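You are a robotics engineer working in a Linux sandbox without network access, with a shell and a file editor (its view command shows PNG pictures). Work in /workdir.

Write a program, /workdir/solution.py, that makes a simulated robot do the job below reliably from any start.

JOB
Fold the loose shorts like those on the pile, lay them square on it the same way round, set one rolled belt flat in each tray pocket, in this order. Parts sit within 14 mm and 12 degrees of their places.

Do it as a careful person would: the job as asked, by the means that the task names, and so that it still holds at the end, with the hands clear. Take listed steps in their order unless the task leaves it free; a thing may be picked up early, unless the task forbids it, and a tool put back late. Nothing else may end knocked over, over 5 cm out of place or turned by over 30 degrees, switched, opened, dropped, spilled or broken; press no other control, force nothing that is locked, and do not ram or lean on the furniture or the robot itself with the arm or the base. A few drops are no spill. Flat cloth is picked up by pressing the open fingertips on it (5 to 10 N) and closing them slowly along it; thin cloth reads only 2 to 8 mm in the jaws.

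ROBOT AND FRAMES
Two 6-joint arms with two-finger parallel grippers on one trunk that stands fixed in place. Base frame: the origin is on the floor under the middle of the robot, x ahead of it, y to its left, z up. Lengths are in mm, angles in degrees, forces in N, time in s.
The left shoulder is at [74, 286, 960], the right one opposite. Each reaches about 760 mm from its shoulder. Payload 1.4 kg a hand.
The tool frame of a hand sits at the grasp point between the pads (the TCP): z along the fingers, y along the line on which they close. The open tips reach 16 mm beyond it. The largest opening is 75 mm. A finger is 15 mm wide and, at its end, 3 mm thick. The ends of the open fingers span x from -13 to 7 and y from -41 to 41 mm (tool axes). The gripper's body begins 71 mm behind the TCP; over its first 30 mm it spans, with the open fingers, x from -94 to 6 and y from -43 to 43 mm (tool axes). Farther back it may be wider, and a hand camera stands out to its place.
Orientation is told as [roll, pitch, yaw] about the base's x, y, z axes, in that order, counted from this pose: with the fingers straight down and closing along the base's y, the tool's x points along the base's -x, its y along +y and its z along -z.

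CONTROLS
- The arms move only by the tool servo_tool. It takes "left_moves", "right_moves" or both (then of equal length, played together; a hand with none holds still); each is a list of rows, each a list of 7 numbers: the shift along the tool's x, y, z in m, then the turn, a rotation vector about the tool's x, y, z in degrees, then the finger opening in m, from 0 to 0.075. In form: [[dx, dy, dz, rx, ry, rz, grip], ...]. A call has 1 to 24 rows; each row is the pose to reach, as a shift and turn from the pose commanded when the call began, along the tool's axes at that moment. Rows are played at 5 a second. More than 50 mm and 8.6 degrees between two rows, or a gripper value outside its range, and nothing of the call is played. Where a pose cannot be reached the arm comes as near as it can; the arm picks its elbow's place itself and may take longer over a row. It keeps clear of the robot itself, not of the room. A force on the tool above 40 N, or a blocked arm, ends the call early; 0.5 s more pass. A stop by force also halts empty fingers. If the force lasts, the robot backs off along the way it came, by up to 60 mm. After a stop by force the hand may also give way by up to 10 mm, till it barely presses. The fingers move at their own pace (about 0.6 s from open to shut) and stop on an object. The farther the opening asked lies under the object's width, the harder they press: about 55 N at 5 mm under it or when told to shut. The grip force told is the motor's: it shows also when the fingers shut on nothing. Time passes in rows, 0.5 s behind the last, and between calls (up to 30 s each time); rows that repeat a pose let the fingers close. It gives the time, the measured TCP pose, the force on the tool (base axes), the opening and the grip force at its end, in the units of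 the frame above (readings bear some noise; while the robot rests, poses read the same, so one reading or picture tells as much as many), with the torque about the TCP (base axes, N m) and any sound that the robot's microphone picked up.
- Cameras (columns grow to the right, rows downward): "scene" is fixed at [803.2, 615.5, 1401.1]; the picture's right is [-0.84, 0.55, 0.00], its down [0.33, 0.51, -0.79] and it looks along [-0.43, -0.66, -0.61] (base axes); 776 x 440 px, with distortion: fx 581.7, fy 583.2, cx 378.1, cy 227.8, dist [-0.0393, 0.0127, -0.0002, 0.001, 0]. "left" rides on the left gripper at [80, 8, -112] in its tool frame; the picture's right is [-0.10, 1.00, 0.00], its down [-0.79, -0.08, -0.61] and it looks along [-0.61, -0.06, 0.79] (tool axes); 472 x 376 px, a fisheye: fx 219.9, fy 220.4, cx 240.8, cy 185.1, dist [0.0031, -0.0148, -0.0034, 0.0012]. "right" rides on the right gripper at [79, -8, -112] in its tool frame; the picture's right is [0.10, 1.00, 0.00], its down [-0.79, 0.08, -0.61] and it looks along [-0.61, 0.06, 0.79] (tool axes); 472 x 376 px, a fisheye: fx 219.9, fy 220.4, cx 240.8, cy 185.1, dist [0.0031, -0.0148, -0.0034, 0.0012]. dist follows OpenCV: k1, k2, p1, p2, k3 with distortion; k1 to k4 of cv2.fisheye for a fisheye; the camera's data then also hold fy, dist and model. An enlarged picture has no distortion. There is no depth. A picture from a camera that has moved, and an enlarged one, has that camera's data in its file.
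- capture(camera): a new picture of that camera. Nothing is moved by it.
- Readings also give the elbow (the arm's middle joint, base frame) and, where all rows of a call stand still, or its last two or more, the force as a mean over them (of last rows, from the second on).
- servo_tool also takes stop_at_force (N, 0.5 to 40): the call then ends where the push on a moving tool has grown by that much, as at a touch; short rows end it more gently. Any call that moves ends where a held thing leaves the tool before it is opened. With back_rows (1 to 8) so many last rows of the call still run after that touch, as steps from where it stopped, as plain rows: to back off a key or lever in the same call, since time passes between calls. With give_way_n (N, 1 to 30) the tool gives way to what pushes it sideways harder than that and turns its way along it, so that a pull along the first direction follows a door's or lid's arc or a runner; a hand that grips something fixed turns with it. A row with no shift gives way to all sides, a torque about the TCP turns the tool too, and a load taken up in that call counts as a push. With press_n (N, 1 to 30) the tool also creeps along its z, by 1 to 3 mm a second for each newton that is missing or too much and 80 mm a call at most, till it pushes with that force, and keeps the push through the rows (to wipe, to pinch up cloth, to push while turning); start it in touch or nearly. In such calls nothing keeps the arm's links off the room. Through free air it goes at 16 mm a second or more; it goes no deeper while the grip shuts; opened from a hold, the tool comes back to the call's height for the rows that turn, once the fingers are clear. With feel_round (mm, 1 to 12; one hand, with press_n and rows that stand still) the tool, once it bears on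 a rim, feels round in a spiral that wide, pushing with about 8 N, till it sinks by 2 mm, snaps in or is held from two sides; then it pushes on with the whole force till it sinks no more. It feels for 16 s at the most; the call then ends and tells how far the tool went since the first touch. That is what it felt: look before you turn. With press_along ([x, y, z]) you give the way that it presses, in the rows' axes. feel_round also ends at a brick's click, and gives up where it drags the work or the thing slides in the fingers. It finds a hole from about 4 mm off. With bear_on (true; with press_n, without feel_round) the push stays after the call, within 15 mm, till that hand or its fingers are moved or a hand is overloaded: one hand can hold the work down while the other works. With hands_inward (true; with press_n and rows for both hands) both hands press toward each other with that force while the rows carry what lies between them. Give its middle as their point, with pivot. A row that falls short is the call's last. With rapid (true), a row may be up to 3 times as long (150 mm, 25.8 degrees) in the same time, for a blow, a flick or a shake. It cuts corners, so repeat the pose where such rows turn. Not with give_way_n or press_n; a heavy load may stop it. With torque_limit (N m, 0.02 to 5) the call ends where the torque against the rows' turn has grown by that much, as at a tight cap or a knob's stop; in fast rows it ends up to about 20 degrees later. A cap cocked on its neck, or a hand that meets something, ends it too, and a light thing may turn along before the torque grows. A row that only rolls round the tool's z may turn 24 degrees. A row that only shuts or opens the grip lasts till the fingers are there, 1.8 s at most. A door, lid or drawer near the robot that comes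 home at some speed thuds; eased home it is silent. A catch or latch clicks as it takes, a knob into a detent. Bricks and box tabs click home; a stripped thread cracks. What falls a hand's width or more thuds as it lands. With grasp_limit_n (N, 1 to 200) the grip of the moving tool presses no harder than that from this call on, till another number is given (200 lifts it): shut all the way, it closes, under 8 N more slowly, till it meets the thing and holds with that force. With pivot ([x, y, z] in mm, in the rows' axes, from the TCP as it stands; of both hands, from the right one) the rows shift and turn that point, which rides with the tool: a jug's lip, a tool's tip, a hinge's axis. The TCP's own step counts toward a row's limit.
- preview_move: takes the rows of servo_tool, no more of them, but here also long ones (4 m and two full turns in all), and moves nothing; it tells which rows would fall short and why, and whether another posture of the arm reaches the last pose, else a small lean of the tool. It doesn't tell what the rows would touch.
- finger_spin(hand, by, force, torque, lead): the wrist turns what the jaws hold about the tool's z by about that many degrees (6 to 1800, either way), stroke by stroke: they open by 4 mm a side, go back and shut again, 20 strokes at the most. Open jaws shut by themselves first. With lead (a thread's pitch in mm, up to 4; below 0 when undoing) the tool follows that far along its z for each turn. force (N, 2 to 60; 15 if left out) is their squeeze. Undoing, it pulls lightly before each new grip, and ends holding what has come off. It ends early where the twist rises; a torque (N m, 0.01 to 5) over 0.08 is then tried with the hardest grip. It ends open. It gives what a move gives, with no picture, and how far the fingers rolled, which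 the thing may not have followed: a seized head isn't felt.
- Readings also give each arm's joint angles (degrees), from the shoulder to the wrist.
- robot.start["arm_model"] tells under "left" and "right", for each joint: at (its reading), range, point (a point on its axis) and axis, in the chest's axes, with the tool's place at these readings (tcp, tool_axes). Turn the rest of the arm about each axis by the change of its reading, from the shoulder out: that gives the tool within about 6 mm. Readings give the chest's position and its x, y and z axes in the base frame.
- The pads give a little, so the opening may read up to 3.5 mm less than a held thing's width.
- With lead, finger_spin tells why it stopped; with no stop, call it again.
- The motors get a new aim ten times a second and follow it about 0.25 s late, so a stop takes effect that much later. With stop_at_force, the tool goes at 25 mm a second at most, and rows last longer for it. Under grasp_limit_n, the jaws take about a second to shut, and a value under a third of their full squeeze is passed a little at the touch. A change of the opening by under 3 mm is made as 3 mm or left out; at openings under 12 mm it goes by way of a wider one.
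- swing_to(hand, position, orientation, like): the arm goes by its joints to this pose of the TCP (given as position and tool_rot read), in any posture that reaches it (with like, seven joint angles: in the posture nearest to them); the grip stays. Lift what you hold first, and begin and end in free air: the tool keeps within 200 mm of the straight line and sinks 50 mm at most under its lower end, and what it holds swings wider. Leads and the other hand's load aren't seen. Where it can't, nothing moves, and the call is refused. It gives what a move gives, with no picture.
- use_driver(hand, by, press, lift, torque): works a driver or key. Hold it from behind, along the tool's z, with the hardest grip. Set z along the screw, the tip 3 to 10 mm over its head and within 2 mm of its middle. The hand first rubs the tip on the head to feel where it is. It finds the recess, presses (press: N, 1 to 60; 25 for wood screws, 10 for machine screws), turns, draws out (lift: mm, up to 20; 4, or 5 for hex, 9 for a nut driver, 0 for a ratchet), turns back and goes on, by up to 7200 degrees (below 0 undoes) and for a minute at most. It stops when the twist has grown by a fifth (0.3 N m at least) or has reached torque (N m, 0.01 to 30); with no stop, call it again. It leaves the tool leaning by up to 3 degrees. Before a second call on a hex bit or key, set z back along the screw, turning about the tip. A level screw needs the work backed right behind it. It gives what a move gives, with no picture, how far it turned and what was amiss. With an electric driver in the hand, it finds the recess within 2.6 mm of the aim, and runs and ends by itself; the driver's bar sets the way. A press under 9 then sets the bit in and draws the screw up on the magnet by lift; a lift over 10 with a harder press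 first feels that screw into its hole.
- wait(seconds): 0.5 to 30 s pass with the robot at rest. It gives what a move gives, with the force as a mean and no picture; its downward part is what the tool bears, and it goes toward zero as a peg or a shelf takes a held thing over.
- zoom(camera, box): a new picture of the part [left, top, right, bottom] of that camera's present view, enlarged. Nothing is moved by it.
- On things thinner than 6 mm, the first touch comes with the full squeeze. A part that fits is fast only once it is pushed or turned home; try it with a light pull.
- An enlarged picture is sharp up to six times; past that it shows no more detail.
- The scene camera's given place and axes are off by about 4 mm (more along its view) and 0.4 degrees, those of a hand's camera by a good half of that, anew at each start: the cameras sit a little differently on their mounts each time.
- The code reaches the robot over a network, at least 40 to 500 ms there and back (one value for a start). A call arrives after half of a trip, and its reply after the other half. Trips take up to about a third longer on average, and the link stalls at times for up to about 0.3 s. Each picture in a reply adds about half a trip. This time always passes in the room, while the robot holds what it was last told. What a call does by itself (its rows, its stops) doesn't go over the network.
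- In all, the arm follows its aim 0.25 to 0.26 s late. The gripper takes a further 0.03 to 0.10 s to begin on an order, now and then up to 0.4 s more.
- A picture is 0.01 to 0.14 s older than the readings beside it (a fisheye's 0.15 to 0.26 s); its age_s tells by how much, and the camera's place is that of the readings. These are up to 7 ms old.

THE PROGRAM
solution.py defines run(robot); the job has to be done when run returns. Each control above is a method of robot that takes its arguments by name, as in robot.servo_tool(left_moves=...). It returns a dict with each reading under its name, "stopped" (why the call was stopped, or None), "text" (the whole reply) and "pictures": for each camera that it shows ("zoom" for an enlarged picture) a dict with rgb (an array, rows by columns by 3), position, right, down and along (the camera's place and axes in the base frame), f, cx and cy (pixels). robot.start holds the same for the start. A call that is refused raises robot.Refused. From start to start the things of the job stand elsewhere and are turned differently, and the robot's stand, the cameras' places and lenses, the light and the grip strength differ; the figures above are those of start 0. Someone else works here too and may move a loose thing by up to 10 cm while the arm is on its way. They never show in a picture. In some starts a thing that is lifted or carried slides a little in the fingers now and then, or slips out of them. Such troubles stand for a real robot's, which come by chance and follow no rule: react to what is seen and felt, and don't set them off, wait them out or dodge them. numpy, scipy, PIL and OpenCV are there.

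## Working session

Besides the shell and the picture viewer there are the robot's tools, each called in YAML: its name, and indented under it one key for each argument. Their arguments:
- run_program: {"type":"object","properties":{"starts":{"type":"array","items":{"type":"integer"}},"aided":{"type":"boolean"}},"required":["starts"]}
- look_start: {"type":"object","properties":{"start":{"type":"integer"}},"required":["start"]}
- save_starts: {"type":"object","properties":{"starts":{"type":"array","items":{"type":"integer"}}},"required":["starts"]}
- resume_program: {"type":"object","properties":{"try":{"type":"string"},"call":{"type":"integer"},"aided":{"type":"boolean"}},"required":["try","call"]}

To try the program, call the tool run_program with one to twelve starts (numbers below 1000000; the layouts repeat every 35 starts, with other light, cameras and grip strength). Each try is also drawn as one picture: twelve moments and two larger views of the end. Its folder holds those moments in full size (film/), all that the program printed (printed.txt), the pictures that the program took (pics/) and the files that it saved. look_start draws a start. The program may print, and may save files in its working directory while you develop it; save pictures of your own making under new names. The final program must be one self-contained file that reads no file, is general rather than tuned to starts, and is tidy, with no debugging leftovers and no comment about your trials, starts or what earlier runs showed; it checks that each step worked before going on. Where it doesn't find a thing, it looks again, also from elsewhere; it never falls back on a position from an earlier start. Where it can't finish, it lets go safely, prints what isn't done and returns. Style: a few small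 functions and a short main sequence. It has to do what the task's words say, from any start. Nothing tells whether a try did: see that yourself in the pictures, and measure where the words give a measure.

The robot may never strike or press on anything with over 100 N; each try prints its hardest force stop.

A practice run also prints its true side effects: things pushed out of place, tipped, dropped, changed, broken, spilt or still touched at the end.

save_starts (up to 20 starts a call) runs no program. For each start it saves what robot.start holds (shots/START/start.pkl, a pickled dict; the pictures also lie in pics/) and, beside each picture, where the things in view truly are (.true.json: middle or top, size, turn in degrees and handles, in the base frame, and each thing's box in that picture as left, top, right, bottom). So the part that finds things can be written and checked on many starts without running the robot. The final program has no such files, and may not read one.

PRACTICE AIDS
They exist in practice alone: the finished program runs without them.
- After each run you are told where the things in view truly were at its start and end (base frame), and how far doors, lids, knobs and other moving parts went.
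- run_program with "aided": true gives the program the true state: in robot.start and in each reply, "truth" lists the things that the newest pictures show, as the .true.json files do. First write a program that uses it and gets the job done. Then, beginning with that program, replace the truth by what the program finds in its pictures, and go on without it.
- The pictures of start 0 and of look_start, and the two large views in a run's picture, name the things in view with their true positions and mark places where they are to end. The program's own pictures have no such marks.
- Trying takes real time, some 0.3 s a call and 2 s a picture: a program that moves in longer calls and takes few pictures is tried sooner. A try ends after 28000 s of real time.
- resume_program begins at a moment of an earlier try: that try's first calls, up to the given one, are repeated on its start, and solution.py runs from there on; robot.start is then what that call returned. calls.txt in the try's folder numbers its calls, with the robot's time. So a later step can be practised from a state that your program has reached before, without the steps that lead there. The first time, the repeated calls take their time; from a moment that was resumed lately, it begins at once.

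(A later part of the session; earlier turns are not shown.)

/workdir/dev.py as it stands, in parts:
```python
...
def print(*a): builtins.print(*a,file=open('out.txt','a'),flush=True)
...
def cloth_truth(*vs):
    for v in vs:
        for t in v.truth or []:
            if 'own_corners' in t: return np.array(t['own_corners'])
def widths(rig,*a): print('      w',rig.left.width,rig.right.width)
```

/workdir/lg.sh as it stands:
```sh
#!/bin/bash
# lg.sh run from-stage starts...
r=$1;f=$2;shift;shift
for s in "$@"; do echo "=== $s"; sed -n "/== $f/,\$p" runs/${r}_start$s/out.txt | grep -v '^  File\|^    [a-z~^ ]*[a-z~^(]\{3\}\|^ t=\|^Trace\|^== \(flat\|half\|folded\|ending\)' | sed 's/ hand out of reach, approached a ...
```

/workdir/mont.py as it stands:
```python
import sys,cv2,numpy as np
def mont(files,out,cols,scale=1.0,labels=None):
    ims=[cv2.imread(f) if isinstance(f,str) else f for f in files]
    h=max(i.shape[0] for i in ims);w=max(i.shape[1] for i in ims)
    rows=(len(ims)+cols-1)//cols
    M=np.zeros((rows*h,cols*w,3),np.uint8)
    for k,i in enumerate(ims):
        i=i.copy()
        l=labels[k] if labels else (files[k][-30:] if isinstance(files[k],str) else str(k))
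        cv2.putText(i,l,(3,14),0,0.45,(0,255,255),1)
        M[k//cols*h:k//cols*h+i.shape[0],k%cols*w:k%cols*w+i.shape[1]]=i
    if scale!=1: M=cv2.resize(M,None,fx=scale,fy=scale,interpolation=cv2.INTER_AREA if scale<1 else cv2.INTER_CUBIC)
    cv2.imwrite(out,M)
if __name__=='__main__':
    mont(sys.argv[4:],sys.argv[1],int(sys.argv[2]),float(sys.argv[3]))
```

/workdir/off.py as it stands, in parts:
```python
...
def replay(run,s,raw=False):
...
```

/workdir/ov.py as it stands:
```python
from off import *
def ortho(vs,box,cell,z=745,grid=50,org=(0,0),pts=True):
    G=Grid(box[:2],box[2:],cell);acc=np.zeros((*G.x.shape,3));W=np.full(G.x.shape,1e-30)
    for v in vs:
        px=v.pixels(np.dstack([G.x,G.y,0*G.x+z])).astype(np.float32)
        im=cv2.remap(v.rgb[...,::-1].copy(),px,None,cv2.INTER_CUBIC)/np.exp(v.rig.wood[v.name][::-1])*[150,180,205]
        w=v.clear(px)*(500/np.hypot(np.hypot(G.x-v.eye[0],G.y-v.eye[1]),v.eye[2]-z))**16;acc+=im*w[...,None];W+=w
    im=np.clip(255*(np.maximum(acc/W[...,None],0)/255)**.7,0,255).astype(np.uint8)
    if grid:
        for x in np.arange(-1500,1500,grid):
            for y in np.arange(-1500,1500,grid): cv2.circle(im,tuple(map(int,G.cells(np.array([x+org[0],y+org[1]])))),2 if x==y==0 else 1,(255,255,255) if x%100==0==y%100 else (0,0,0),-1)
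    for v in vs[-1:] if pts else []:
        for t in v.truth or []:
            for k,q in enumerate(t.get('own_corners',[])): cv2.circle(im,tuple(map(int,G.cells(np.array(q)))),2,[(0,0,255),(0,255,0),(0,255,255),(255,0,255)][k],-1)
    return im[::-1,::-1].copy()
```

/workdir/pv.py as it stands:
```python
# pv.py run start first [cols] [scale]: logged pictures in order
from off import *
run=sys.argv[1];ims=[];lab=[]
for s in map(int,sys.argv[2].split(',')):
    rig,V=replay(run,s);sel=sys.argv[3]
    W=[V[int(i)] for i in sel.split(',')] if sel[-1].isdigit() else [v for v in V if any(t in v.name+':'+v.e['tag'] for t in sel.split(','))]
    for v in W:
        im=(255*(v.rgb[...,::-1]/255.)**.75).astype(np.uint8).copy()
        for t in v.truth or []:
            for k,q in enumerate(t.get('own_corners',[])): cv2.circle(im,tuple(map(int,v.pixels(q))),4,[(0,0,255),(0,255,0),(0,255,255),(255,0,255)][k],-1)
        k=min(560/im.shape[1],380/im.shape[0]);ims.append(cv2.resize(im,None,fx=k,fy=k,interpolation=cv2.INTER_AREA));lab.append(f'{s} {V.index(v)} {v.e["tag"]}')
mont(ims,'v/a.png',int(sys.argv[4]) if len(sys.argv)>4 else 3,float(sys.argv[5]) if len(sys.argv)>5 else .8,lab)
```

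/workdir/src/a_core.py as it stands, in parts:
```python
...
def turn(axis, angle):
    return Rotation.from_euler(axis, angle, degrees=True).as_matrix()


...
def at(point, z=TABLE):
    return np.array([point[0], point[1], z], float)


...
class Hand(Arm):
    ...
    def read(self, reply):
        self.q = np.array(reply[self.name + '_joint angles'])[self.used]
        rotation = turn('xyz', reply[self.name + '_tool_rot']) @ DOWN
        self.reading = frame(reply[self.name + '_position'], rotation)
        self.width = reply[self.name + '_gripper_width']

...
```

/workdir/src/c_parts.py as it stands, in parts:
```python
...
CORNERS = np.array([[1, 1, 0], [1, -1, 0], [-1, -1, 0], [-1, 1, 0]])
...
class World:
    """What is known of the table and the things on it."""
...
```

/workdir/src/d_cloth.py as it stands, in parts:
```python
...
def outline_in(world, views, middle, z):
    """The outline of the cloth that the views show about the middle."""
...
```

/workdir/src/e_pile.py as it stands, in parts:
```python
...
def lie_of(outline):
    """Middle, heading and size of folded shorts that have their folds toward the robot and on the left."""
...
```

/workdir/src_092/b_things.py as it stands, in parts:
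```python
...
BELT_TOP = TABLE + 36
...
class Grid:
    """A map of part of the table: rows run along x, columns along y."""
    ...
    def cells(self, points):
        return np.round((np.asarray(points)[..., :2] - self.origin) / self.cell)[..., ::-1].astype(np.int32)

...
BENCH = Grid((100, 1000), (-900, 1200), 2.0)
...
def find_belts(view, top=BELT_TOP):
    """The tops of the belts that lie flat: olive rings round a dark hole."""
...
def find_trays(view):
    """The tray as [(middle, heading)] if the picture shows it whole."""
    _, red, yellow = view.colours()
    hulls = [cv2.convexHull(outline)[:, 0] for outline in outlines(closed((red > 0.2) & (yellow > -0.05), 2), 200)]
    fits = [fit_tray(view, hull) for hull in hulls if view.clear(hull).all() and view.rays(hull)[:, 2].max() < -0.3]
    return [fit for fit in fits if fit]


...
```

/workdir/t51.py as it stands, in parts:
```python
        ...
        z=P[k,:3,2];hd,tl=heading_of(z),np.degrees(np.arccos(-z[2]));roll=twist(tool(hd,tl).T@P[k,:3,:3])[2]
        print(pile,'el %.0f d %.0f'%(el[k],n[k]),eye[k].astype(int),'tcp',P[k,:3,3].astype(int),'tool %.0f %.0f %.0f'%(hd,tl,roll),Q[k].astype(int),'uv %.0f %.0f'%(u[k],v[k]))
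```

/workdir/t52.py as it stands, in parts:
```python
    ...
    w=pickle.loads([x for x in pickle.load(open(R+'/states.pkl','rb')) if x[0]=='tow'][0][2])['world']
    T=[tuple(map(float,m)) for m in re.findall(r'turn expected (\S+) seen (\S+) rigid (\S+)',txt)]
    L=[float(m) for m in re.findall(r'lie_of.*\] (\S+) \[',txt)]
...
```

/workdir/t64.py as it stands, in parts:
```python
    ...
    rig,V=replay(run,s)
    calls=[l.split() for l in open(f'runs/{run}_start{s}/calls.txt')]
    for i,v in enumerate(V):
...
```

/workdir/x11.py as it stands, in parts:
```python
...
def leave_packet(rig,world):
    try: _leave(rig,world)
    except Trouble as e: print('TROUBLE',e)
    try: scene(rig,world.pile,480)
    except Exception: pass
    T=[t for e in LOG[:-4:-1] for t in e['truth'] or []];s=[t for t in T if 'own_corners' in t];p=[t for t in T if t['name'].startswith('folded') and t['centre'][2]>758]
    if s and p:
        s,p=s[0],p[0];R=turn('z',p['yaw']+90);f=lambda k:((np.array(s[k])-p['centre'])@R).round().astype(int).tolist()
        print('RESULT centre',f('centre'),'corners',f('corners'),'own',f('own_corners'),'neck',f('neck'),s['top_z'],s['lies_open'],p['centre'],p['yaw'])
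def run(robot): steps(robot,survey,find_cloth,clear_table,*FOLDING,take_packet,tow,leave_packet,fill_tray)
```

View /workdir/v/b.png

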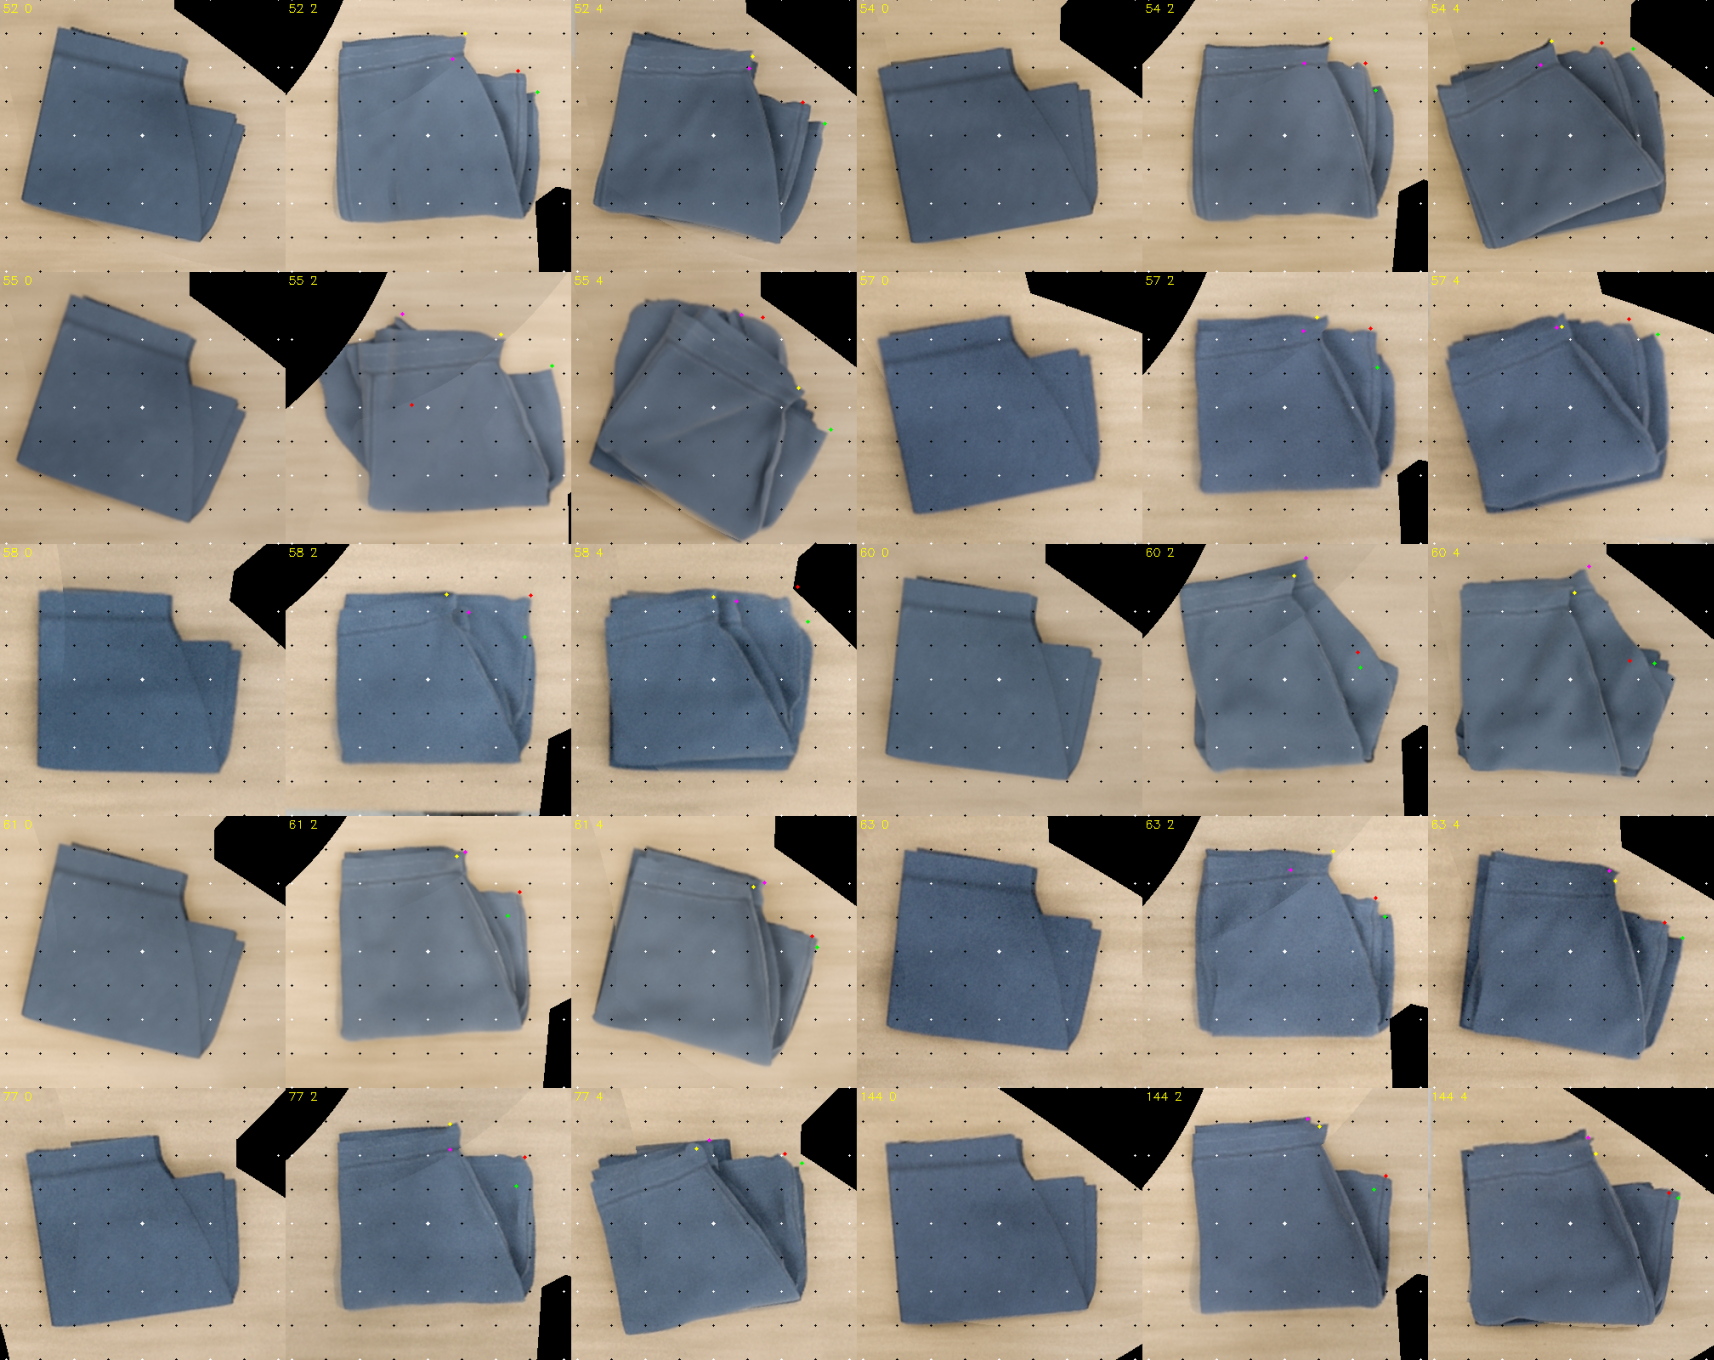

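View /workdir/v/a.png

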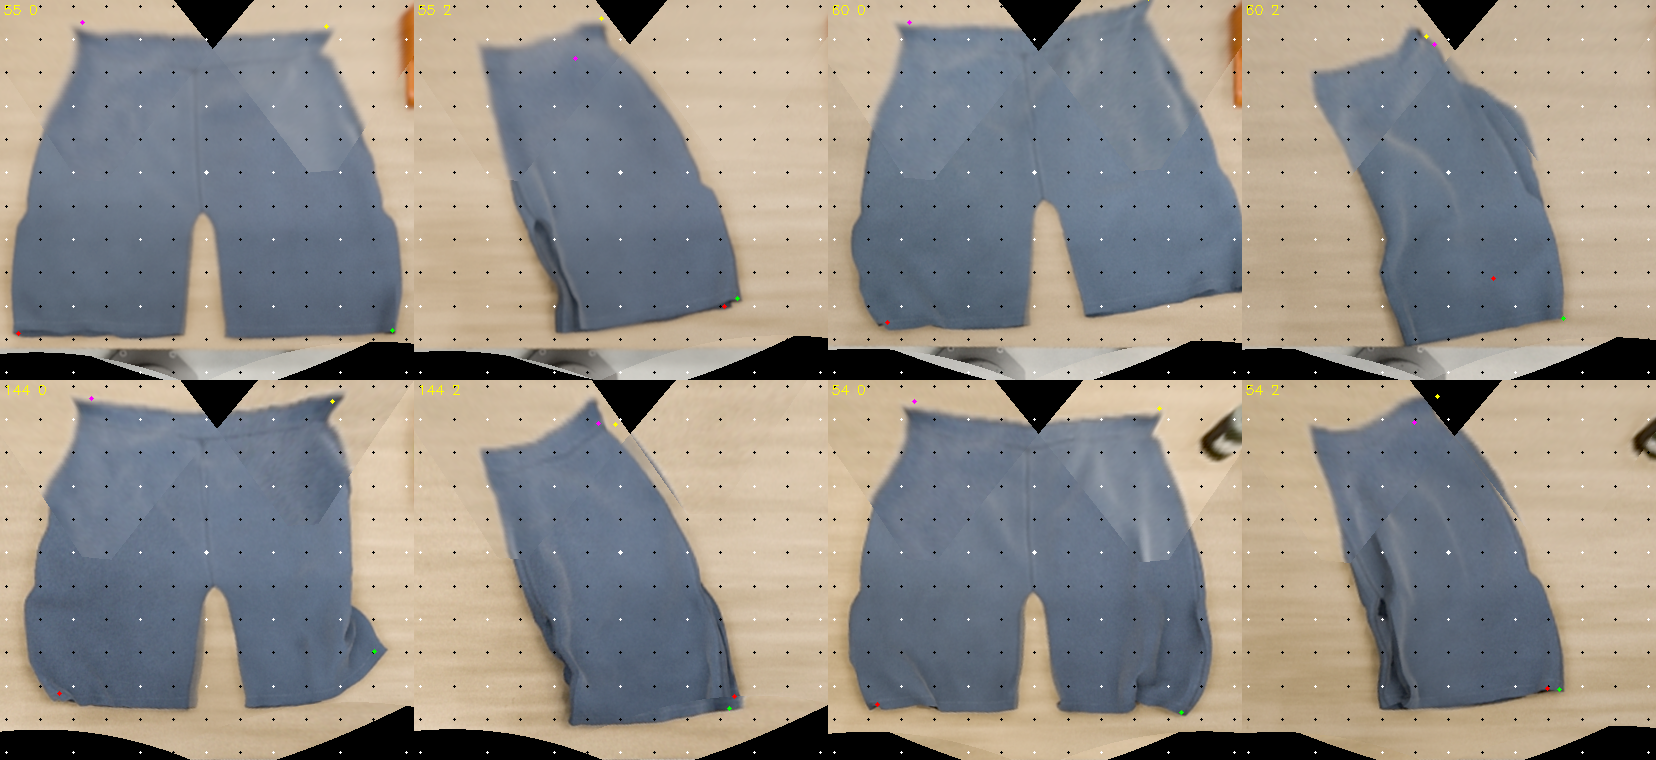

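```bash
cd /workdir; for s in 51 52 54 55 57 58 59 60 61 63 77 144; do echo "--- $s"; sed -n '/== take_middle/,/== fold_across/p' runs/093_start$s/out.txt | grep -v "^==" | sed 's/F=\[[^]]*\]//g; s/scoop ( {.*R)}/scoop/' | sed -z 's/\n      w/ w/g' | cut -c1-110 | tail -n +2; done; W=170 ./lg.sh 093 take_corner 60 | grep -v "  sc " | head -70
```

```text
--- 51
     sc 8 l e=[-1.9  1.  -3.5]  T=-2.1 r e=[ 2.1 -3.5  0.9]  T=-3.3
448 scoop 45 28) -> None w 2.2 4.8
     sc 5 l e=[-1.4 -1.5 -0.4]  T=-2.3
     sc 8 l e=[-2.2 -0.7 -3.8]  T=-2.3
465 scoop 45 34) -> None w 4.3 4.8
--- 52
     sc 8 l e=[ 0.2  3.2 -3.2]  T=-1.7 r e=[ 2.8 -2.2  0.6]  T=-3.4
526 scoop 45 28) -> None w 2.5 4.1
     sc 5 l e=[-0.6 -0.9  0.3]  T=-2.1
     sc 8 l e=[-0.7  0.2 -2.9]  T=-2.1
546 scoop 45 34) -> None w 4.0 4.1
--- 54
     sc 8 l e=[ 0.7  3.8 -3.1]  T=-1.3 r e=[ 6.6 -5.6  0.3]  T=-7.6
391 scoop 45 28) -> None w 3.6 4.5
--- 55
     sc 8 l e=[-0.6  1.7 -3.9]  T=-1.5 r e=[ 1.6 -2.4  0. ]  T=-4.0
482 scoop 45 28) -> None w 9.0 8.3
--- 57
     sc 8 l e=[ 0.3  8.  -1.8]  T=-1.1 r e=[ 1.6 -5.6 -0.8]  T=-5.8
460 scoop 45 28) -> None w 4.8 8.1
--- 58
     sc 8 l e=[ 0.2  3.  -4.3]  T=-4.0 r e=[ 1.9 -4.7  0. ]  T=-3.7
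458 scoop 45 28) -> None w 6.6 4.2
--- 59
     sc 8 l e=[ 0.1  6.8 -3.4]  T=-1.6 r e=[ 2.2 -3.7 -0.3]  T=-3.8
430 scoop 45 28) -> None w 4.5 6.3
--- 60
     sc 8 l e=[-0.1  2.2 -1.4]  T=-1.9 r e=[ 1.9 -2.4  0.1]  T=-4.1
409 scoop 45 28) -> None w 3.9 4.9
--- 61
     sc 8 l e=[-0.8 -0.1 -3.6]  T=-1.9 r e=[ 1.6 -2.2  0. ]  T=-4.6
430 scoop 45 28) -> None w 7.4 4.9
--- 63
     sc 8 l e=[-0.4  4.2 -3.1]  T=-1.6 r e=[ 3.  -3.7  0.5]  T=-4.2
432 scoop 45 28) -> None w 4.2 4.2
--- 77
     sc 8 l e=[-1.7  0.4 -4.4]  T=-1.6 r e=[ 2.5 -3.3  2.7]  T=-2.0
486 scoop 45 28) -> None w 3.8 4.6
--- 144
     sc 8 l e=[ 0.7  4.5 -0.3]  T=0.0 r e=[ 3.7 -2.6 -0.8]  T=-5.4
444 scoop 45 28) -> None w 5.5 4.4
=== 60
== take_corner t 212.4 real 251
245 pinch ( left [621.9 368.7] R 36) -> True w 3.5 30.3
== draw_out t 246.4 real 391
== catch_corner t 257.9 real 469
280 pinch ( right [391.   30.5] R 36) -> True w 3.2 4.3
== lay_out t 280.0 real 625
== take_spine t 296.4 real 713
311 find_spine ( ) -> ([706.4 111.8] [387.4  97. ] 4.3)
336 pinch ( right [387.4  97. ] R 75) -> False w 0.0 0.0
351 pinch ( right [387.9  90. ] R 72) -> True w 0.0 8.1
372 pinch ( left [706.4 111.8] R 65) -> True w 5.1 8.2
== fold_along t 372.4 real 1025
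== take_middle t 387.4 real 1113
409 scoop ( {left:([434.8 249.4 741. ] R) right:([481.1  11.  739. ] R)} 45 28) -> None w 3.9 4.9
== fold_across t 409.4 real 1158
== take_packet t 421.9 real 1242
433 lie_of (..) -> ([523.1 669.3] -6.6 [274.3 303.2])
441 lie_of (..) -> ([500.4 139.5] 4.5 [303.7 309.1])
456 scoop ( {left:([344.1 237.  743. ] R)} 70 8) -> None w 6.5 0.0
== tow t 456.2 real 1296
turn expected -80.8 seen -73.8 rigid -68.6 [590.4 448.3 810. ]
turn expected -42.9 seen -46.9 rigid -43.2 [604.6 601.7 810. ]
turn expected -30.0 seen -29.0 rigid -21.4 [548.5 696.5 810. ]
turn expected -14.7 seen -15.7 rigid -4.9 [464.1 732.3 810. ]
== leave_packet t 483.4 real 1496
483 lie_of (..) -> ([523.1 669.3] -6.6 [274.3 303.2])
498 lie_of (..) -> ([533.  669.8] -2.0 [299.4 316.5])
RESULT centre [-11, 22, 19] corners [[124, 175, 10], [-145, 134, 16], [-118, -114, 21], [169, -10, 1]] own [[37, -85, 25], [38, -121, 9], [129, 8, 31], [169, -10, 1]] nec
== fill_tray t 500.8 real 1528
<run_path>.Trouble: a belt was lost from sight
```

```bash
cd /workdir; ls runs/093_start60 runs/093_start60/film; python - <<'EOF'
from off import *
rig,V=replay('093',60)
print([(i,v.name[0],v.e['tag'],v.e['t']) for i,v in enumerate(V) if v.e['t']>240])
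EOF
```

```text
runs/093_start60:
calls.txt
film
film.png
log.pkl
out.txt
pics
printed.txt
solution.py
states.pkl

runs/093_start60/film:
00_0s.png
01_24s.png
02_58s.png
03_92s.png
04_131s.png
05_190s.png
06_278s.png
07_393s.png
08_541s.png
09_634s.png
10_679s.png
11_721s.png
[(41, 'r', 'find_loose_corner<catch_corner', 261.7), (42, 'l', 'sight_shorts<find_spine', 300.9), (43, 'r', 'sight_shorts<find_spine', 302.1), (44, 'l', 'overlook<find_spine', 308.5), (45, 'l', 'sight_shorts<take_middle', 393.6), (46, 'r', 'sight_shorts<take_middle', 394.8), (47, 'l', 'overlook<folded_outline', 429.1), (48, 'l', 'overlook<folded_outline', 432.9), (49, 'l', 'overlook<folded_outline', 437.5), (50, 'l', 'overlook<folded_outline', 441.2), (51, 'r', 'watch_tow<tow', 464.1), (52, 'r', 'watch_tow<tow', 469.1), (53, 'r', 'watch_tow<tow', 473.6), (54, 'r', 'watch_tow<tow', 478.0), (55, 'l', 'overlook<folded_outline', 494.7), (56, 'l', 'overlook<folded_outline', 498.4), (57, 'r', 'peek<search', 503.9), (58, 'r', 'peek<search', 523.2), (59, 'r', 'peek<search', 525.4), (60, 'r', 'peek<search', 529.3), (61, 'r', 'peek<search', 550.3), (62, 'r', 'peek<search', 552.7), (63, 'r', 'peek<search', 556.4), (64, 'r', 'peek<search', 577.3), (65, 'r', 'peek<search', 580.2), (66, 'r', 'peek<search', 598.6), (67, 'r', 'peek<search', 601.5), (68, 'r', 'peek<search', 604.5), (69, 'r', 'peek<search', 607.3), (70, 'r', 'peek<search', 610.2), (71, 'r', 'peek<search', 632.0), (72, 'r', 'peek<search', 634.9), (73, 'r', 'peek<search', 637.8), (74, 'r', 'peek<search', 657.9), (75, 'r', 'peek<search', 660.8), (76, 'r', 'peek<search', 663.7), (77, 's', 'search<sight_belt', 667.9), (78, 'r', 'peek<search', 672.0), (79, 'r', 'peek<search', 674.9), (80, 's', 'search<sight_belt', 679.0), (81, 'r', 'peek<search', 698.7),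 (82, 'r', 'peek<search', 701.4), (83, 'r', 'peek<search', 704.3), (84, 's', 'search<sight_belt', 708.4), (85, 'r', 'peek<search', 710.9), (86, 'r', 'peek<search', 713.8), (87, 'r', 'peek<search', 716.7), (88, 'r', 'peek<search', 719.6), (89, 's', 'steps<steps', 721.0)]
```

View /workdir/runs/093_start60/film.png

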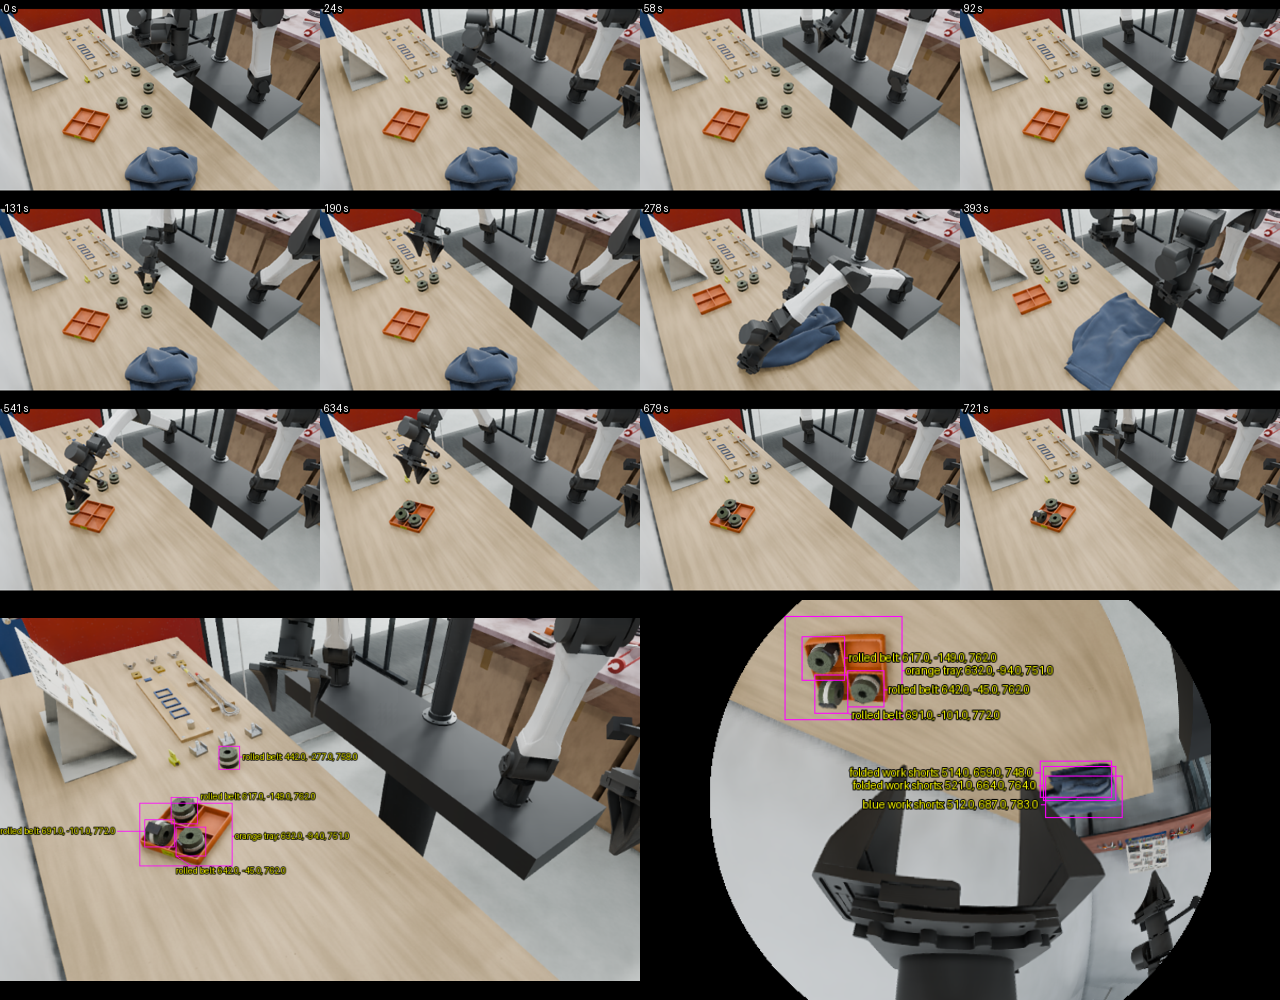

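```bash
cd /workdir; python - <<'EOF'
from off import *
rig,V=replay('093',60)
for i in range(57,85):
    v=V[i];T=v.truth or []
    print(i,v.e['t'],[(np.round(t['centre']).astype(int).tolist(),round(t['yaw'])) for t in T if 'tray' in t['name']],[np.round(t['centre']).astype(int).tolist() for t in T if 'belt' in t['name'] and t['centre'][0]>560],'| seen',[(np.round(p[:2]).astype(int).tolist(),round(h%90)) for p,h in find_trays(v)],[np.round(b[:2]).astype(int).tolist() for b in find_belts(v,BELT_TOP+4) if b[0]>560])
print([t for t in V[82].truth if 'belt' in t['name']][:2])
EOF
python pv.py 093 60 61,64,66,67,71,74,81,82 4 0.9
```

```text
57 503.9 [([682, -258, 751], 90)] [[568, -554, 758], [572, -471, 758]] | seen [([679, -258], 1)] [[569, -467], [566, -549]]
58 523.2 [([638, -92, 751], 127)] [[568, -554, 758], [572, -471, 758]] | seen [([635, -91], 37)] []
59 525.4 [([638, -92, 751], 127)] [[568, -554, 758], [572, -471, 758]] | seen [([635, -91], 37)] []
60 529.3 [([638, -92, 751], 127)] [[568, -554, 758], [572, -471, 758]] | seen [] [[564, -554], [567, -473]]
61 550.3 [([641, -91, 751], 128)] [[687, -98, 769], [572, -471, 758]] | seen [] [[569, -247], [773, -58]]
62 552.7 [([641, -91, 751], 128)] [[687, -98, 769], [572, -471, 758]] | seen [([638, -91], 37)] [[695, -92]]
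63 556.4 [([641, -91, 751], 128)] [[687, -98, 769], [572, -471, 758]] | seen [] [[568, -471]]
64 577.3 [([641, -91, 751], 128)] [[687, -98, 769], [647, -42, 762]] | seen [([639, -92], 37)] [[645, -43], [697, -93]]
65 580.2 [([641, -91, 751], 128)] [[687, -98, 769], [647, -42, 762]] | seen [] []
66 598.6 [([641, -91, 751], 128)] [[687, -98, 769], [634, -143, 762], [647, -42, 762]] | seen [([639, -91], 37)] [[632, -142], [643, -41], [697, -91]]
67 601.5 [([641, -91, 751], 128)] [[687, -98, 769], [634, -143, 762], [647, -42, 762]] | seen [([639, -92], 37)] [[645, -43], [632, -144]]
68 604.5 [([641, -91, 751], 128)] [[687, -98, 769], [634, -143, 762], [647, -42, 762]] | seen [([639, -92], 37)] [[633, -144], [645, -43], [697, -93]]
69 607.3 [([641, -91, 751], 128)] [[687, -98, 769], [634, -143, 762], [647, -42, 762]] | seen [] [[644, -41], [631, -142]]
70 610.2 [([641, -91, 751], 128)] [[687, -98, 769], [634, -143, 762], [647, -42, 762]] | seen [([639, -90], 37)] [[632, -142], [644, -41], [696, -90]]
71 632.0 [([638, -92, 751], 127)] [[678, -102, 770], [631, -142, 762], [645, -43, 762]] | seen [([635, -91], 37)] [[629, -141], [643, -42]]
72 634.9 [([638, -92, 751], 127)] [[678, -102, 770], [631, -142, 762], [645, -43, 762]] | seen [([636, -94], 37)] [[643, -45], [629, -143]]
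73 637.8 [([638, -92, 751], 127)] [[678, -102, 770], [631, -142, 762], [645, -43, 762]] | seen [([636, -93], 36)] [[630, -143], [643, -44], [689, -96]]
74 657.9 [([637, -92, 751], 127)] [[670, -105, 772], [624, -147, 762], [645, -43, 762]] | seen [([635, -91], 37)] [[621, -146], [642, -42]]
75 660.8 [([637, -92, 751], 127)] [[670, -105, 772], [624, -147, 762], [645, -43, 762]] | seen [([636, -93], 36)] [[622, -148], [644, -43]]
76 663.7 [([637, -92, 751], 127)] [[670, -105, 772], [624, -147, 762], [645, -43, 762]] | seen [([635, -92], 37)] [[622, -148], [643, -43]]
77 667.9 [([637, -92, 751], 127)] [[670, -105, 772], [624, -147, 762], [645, -43, 762]] | seen [([636, -91], 37)] [[673, -109], [643, -43], [622, -147]]
78 672.0 [([637, -92, 751], 127)] [[670, -105, 772], [624, -147, 762], [645, -43, 762]] | seen [([635, -91], 37)] [[621, -146], [643, -42]]
79 674.9 [([637, -92, 751], 127)] [[670, -105, 772], [624, -147, 762], [645, -43, 762]] | seen [([634, -91], 37)] [[621, -146], [642, -42]]
80 679.0 [([637, -92, 751], 127)] [[670, -105, 772], [624, -147, 762], [645, -43, 762]] | seen [([636, -91], 37)] [[673, -109], [642, -43], [622, -147]]
81 698.7 [([632, -94, 751], 125)] [[691, -101, 772], [617, -149, 762], [642, -45, 762]] | seen [([629, -94], 35)] [[615, -149], [639, -45]]
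82 701.4 [([632, -94, 751], 125)] [[691, -101, 772], [617, -149, 762], [642, -45, 762]] | seen [([630, -96], 35)] [[615, -151], [641, -47]]
83 704.3 [([632, -94, 751], 125)] [[691, -101, 772], [617, -149, 762], [642, -45, 762]] | seen [([630, -96], 34)] [[615, -151], [640, -47]]
84 708.4 [([632, -94, 751], 125)] [[691, -101, 772], [617, -149, 762], [642, -45, 762]] | seen [([631, -94], 35)] [[615, -149], [639, -46]]
[{'name': 'rolled belt', 'centre': [691.0, -101.0, 772.0], 'size': [54.0, 55.0, 36.0], 'yaw': 32.0, 'tilt': 90, 'foot_top_z': [735.0, 808.0]}, {'name': 'rolled belt', 'centre': [442.0, -277.0, 758.0], 'size': [54.0, 55.0, 36.0], 'yaw': 3.0, 'tilt': 0, 'foot_top_z': [740.0, 776.0]}]
```

View /workdir/v/a.png

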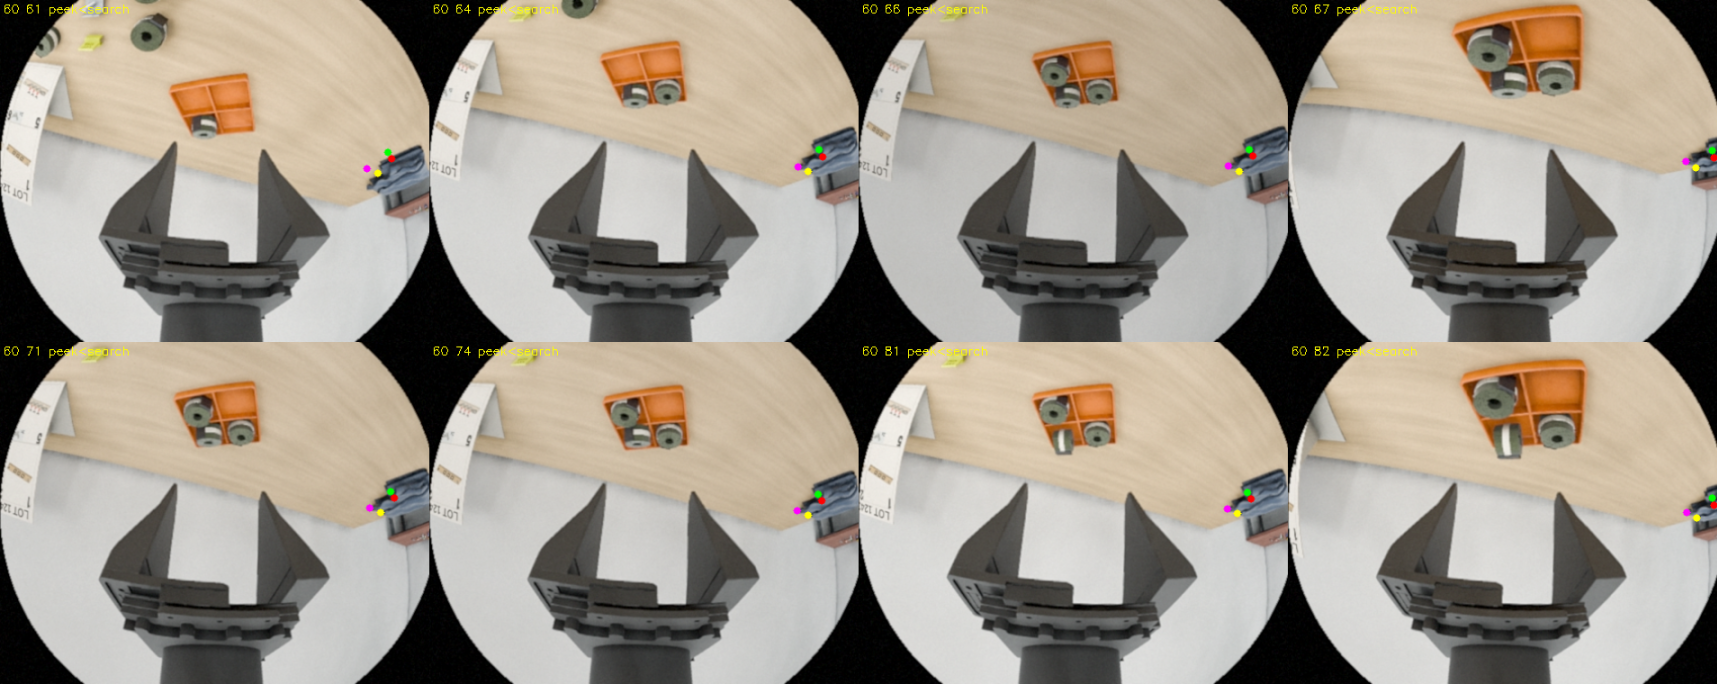

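```bash
cd /workdir; cat > t70.py <<'EOF'
from off import *
run=sys.argv[1]
for s in map(int,sys.argv[2].split(',')):
    rig,V=replay(run,s);O=[v for v in V if 'folded_outline' in v.e['tag']]
    if len(O)<6: continue
    f=lambda vs:[t for v in vs for t in v.truth or [] if 'own_corners' in t][0]
    a,b=f(O[2:4]),f(O[-2:]);p=[t for v in O for t in v.truth or [] if t['name'].startswith('folded') and t['centre'][2]>758][0]
    if s==int(sys.argv[2].split(',')[0]): print(b,p)
    print(s,'packet',a.get('size'),a.get('yaw'),a['lies_open'],a['top_z'],'final',b.get('size'),b.get('yaw'),b['lies_open'],b['top_z'],'pile',p['size'],p['yaw'])
EOF
python t70.py 093 51,52,54,55,57,58,59,60,61,63,77,144
```

```text
{'name': 'blue work shorts', 'centre': [493.0, 694.0, 785.0], 'corners': [[421.0, 842.0, 795.0], [330.0, 632.0, 784.0], [511.0, 522.0, 791.0], [677.0, 734.0, 777.0]], 'top_z': 830.0, 'own_corners': [[511.0, 522.0, 791.0], [486.0, 519.0, 776.0], [591.0, 620.0, 824.0], [586.0, 589.0, 787.0]], 'lies_open': 0.3, 'neck': [677.0, 734.0, 777.0]} {'name': 'folded work shorts', 'centre': [494.0, 675.0, 764.0], 'size': [317.0, 278.0, 16.0], 'yaw': -114.0, 'tilt': 0, 'foot_top_z': [756.0, 772.0]}
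51 packet None None 0.29 788.0 final None None 0.3 830.0 pile [317.0, 278.0, 16.0] -114.0
52 packet None None 0.31 778.0 final None None 0.31 811.0 pile [317.0, 278.0, 16.0] -102.0
54 packet None None 0.29 786.0 final None None 0.3 808.0 pile [317.0, 278.0, 16.0] -80.0
55 packet None None 0.34 798.0 final None None 0.35 828.0 pile [317.0, 278.0, 16.0] -108.0
57 packet None None 0.3 784.0 final None None 0.3 822.0 pile [317.0, 278.0, 16.0] -78.0
58 packet None None 0.3 782.0 final None None 0.31 812.0 pile [317.0, 278.0, 16.0] -91.0
59 packet None None 0.3 779.0 final None None 0.3 819.0 pile [317.0, 278.0, 16.0] -78.0
60 packet None None 0.32 785.0 final None None 0.32 814.0 pile [317.0, 278.0, 16.0] -96.0
61 packet None None 0.3 788.0 final None None 0.3 816.0 pile [317.0, 278.0, 16.0] -102.0
63 packet None None 0.31 780.0 final None None 0.3 820.0 pile [317.0, 278.0, 16.0] -96.0
77 packet None None 0.3 782.0 final None None 0.3 819.0 pile [317.0, 278.0, 16.0] -82.0
144 packet None None 0.3 791.0 final None None 0.29 823.0 pile [317.0, 278.0, 16.0] -84.0
```

```bash
cd /workdir; cat > t71.py <<'EOF'
from ov import *
run=sys.argv[1];ims=[];lab=[]
for s in map(int,sys.argv[2].split(',')):
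    rig,V=replay(run,s);O=[v for v in V if 'folded_outline' in v.e['tag']]
    w=World();w.pile=at((500,2000));w.pile_area=np.zeros(BENCH.x.shape,bool)
    a=[t for v in O[2:4] for t in v.truth or [] if 'own_corners' in t][0]
    o=outline_in(w,O[2:4],np.array(a['centre']),754);m,h,size=lie_of(o);R=turn('z',h)
    P=(np.array(a['corners']+a['own_corners'])-m)@R
    print(s,'size',size.round(),'truth pts y',P[:,1].min().round(),P[:,1].max().round(),'x',P[:,0].min().round(),P[:,0].max().round(),'half',(size/2).round())
    if len(ims)<4:
        T=[t for v in O[:2] for t in v.truth or [] if t['name'].startswith('folded')];c=np.array([t for t in T if t['centre'][2]>760][0]['centre'])
        box=(c[0]-200,c[0]+200,c[1]-210,c[1]+210);im=ortho(O[:2],box,.8,768,0,c[:2],False);G=Grid(box[:2],box[2:],.8)
        for t in T:
            q=np.array(t['centre'])+(CORNERS*np.array(t['size'])/2)@turn('z',t['yaw']).T;px=np.array(im.shape[1::-1])-1-G.cells(q)
            cv2.polylines(im,[px.astype(np.int32)],True,(0,0,255) if t['centre'][2]>760 else (0,255,0),1)
        ims.append(im);lab.append(str(s))
mont(ims,'v/a.png',4,.8,lab)
EOF
python t71.py 093 58,59,54,63,51,52,57,61,77,144
```

```text
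58 size [251. 290.] truth pts y -145.0 137.0 x -117.0 129.0 half [125. 145.]
59 size [275. 300.] truth pts y -150.0 144.0 x -124.0 147.0 half [137. 150.]
54 size [259. 292.] truth pts y -129.0 139.0 x -119.0 140.0 half [130. 146.]
63 size [274. 291.] truth pts y -137.0 139.0 x -125.0 138.0 half [137. 145.]
51 size [274. 287.] truth pts y -150.0 126.0 x -129.0 144.0 half [137. 144.]
52 size [271. 297.] truth pts y -149.0 139.0 x -126.0 138.0 half [136. 149.]
57 size [257. 290.] truth pts y -127.0 146.0 x -125.0 133.0 half [129. 145.]
61 size [277. 274.] truth pts y -139.0 131.0 x -139.0 142.0 half [139. 137.]
77 size [270. 286.] truth pts y -139.0 144.0 x -120.0 135.0 half [135. 143.]
144 size [281. 289.] truth pts y -150.0 142.0 x -133.0 143.0 half [141. 144.]
```

View /workdir/v/a.png

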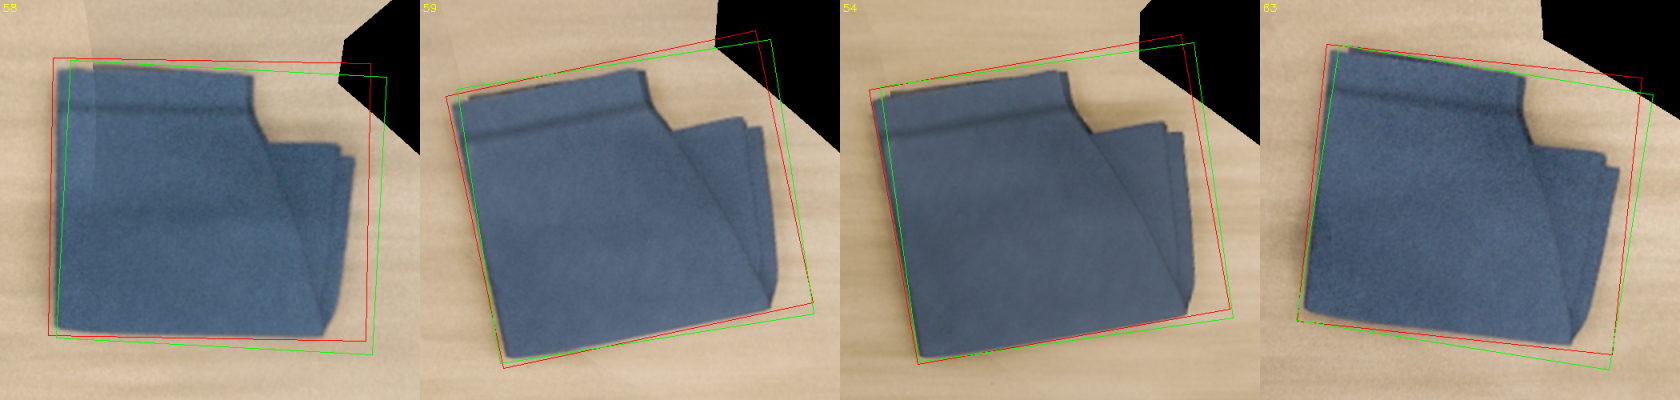

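```bash
cd /workdir; cat > t72.py <<'EOF'
from off import *
import re
for run,ss in [a.split(':') for a in sys.argv[1:]]:
  for s in map(int,ss.split(',')):
    rig,V=replay(run,s);O=[v for v in V if 'folded_outline' in v.e['tag']]
    if len(O)<6: continue
    f=lambda vs:[t for v in vs for t in v.truth or [] if 'own_corners' in t][0]
    a,b=f(O[-4:-2]),f(O[-2:]);Q,P=[np.array(t['own_corners']+[t['neck']])@[1,1j,0] for t in (a,b)]
    r=np.degrees(np.angle(((P-P.mean())*(Q-Q.mean()).conj()).sum()))
    txt=open(glob.glob(f'runs/{run}_start{s}')[0]+'/out.txt').read()
    L=re.findall(r'lie_of \(\.\.\) -> \(\[(.*?)\] (\S+) \[(.*?)\]',txt);T=re.findall(r'turn expected (\S+) seen (\S+) rigid (\S+)',txt)
    want=float(L[0][1])-float(L[-3][1])
    print(s,'pile',L[0][1],L[0][0].split()[:2],'want %.0f got %.0f'%(want,r),'outline err %.0f'%(float(L[-1][1])-float(L[0][1])),' | '.join('%.0f %.0f %.0f'%tuple(float(x)-want for x in t) for t in T))
EOF
python t72.py 093:51,52,54,57,58,59,60,61,63,77,144 092:43,45,46,50
```

```text
51 pile -24.1 ['492.8', '677.9'] want -26 got -24 outline err 0 -32 -31 -29 | -20 -31 -27 | -19 -14 -16 | 5 3 8
52 pile -12.2 ['532.9', '692.9'] want -14 got -10 outline err 1 -60 -58 -54 | -27 -31 -27 | -17 -11 -8 | 8 4 10
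54 pile 10.1 ['505.7', '627.7'] want 11 got 26 outline err 4 -82 -84 -75 | -37 -43 -40 | -18 -27 -15 | -18 -12 -4
57 pile 11.4 ['407.1', '741.7'] want 9 got 17 outline err 3 -64 -70 -66 | -28 -36 -35 | -21 -19 -17 | -1 -7 3
58 pile -1.0 ['547.5', '565.5'] want -1 got 7 outline err 2 -84 -77 -73 | -37 -39 -36 | -18 -18 -13 | -6 -7 2
59 pile 11.6 ['541.6', '625.7'] want 12 got 16 outline err 2 -79 -78 -70 | -35 -34 -32 | -13 -17 -11 | -12 -18 -9
60 pile -6.6 ['523.1', '669.3'] want -11 got 0 outline err 5 -70 -63 -57 | -32 -36 -32 | -19 -18 -10 | -4 -5 6
61 pile -12.9 ['498.3', '623.2'] want -15 got -11 outline err -1 -53 -52 -50 | -26 -31 -27 | -18 -12 -10 | 7 3 7
63 pile -6.6 ['477.9', '668.8'] want -6 got -6 outline err -2 -60 -59 -58 | -29 -40 -38 | -24 -16 -19 | 5 5 8
77 pile 8.1 ['483.6', '587.9'] want 6 got 16 outline err 5 -85 -81 -72 | -36 -37 -32 | -16 -16 -9 | -5 -9 3
144 pile 4.9 ['491.4', '842.2'] want 2 got 4 outline err -3 -57 -54 -52 | -24 -22 -21 | -6 1 1 | 14 7 10
43 pile 14.0 ['534.6', '705.4'] want 11 got 22 outline err 2 -83 -76 -69 | -34 -36 -28 | -17 -16 -9 | -2 -8 7
45 pile -2.0 ['518.9', '686.9'] want -7 got -1 outline err 2 -76 -71 -69 | -38 -40 -37 | -16 -8 -9 | 10 -4 10
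46 pile 8.5 ['476.6', '661.3'] want 8 got 15 outline err 2 -77 -77 -72 | -33 -37 -35 | -19 -20 -16 | -8 -14 -2
50 pile -2.4 ['470.3', '781.7'] want -7 got 1 outline err 4 -54 -57 -54 | -23 -30 -26 | -19 -13 -11 | 6 -1 12
```

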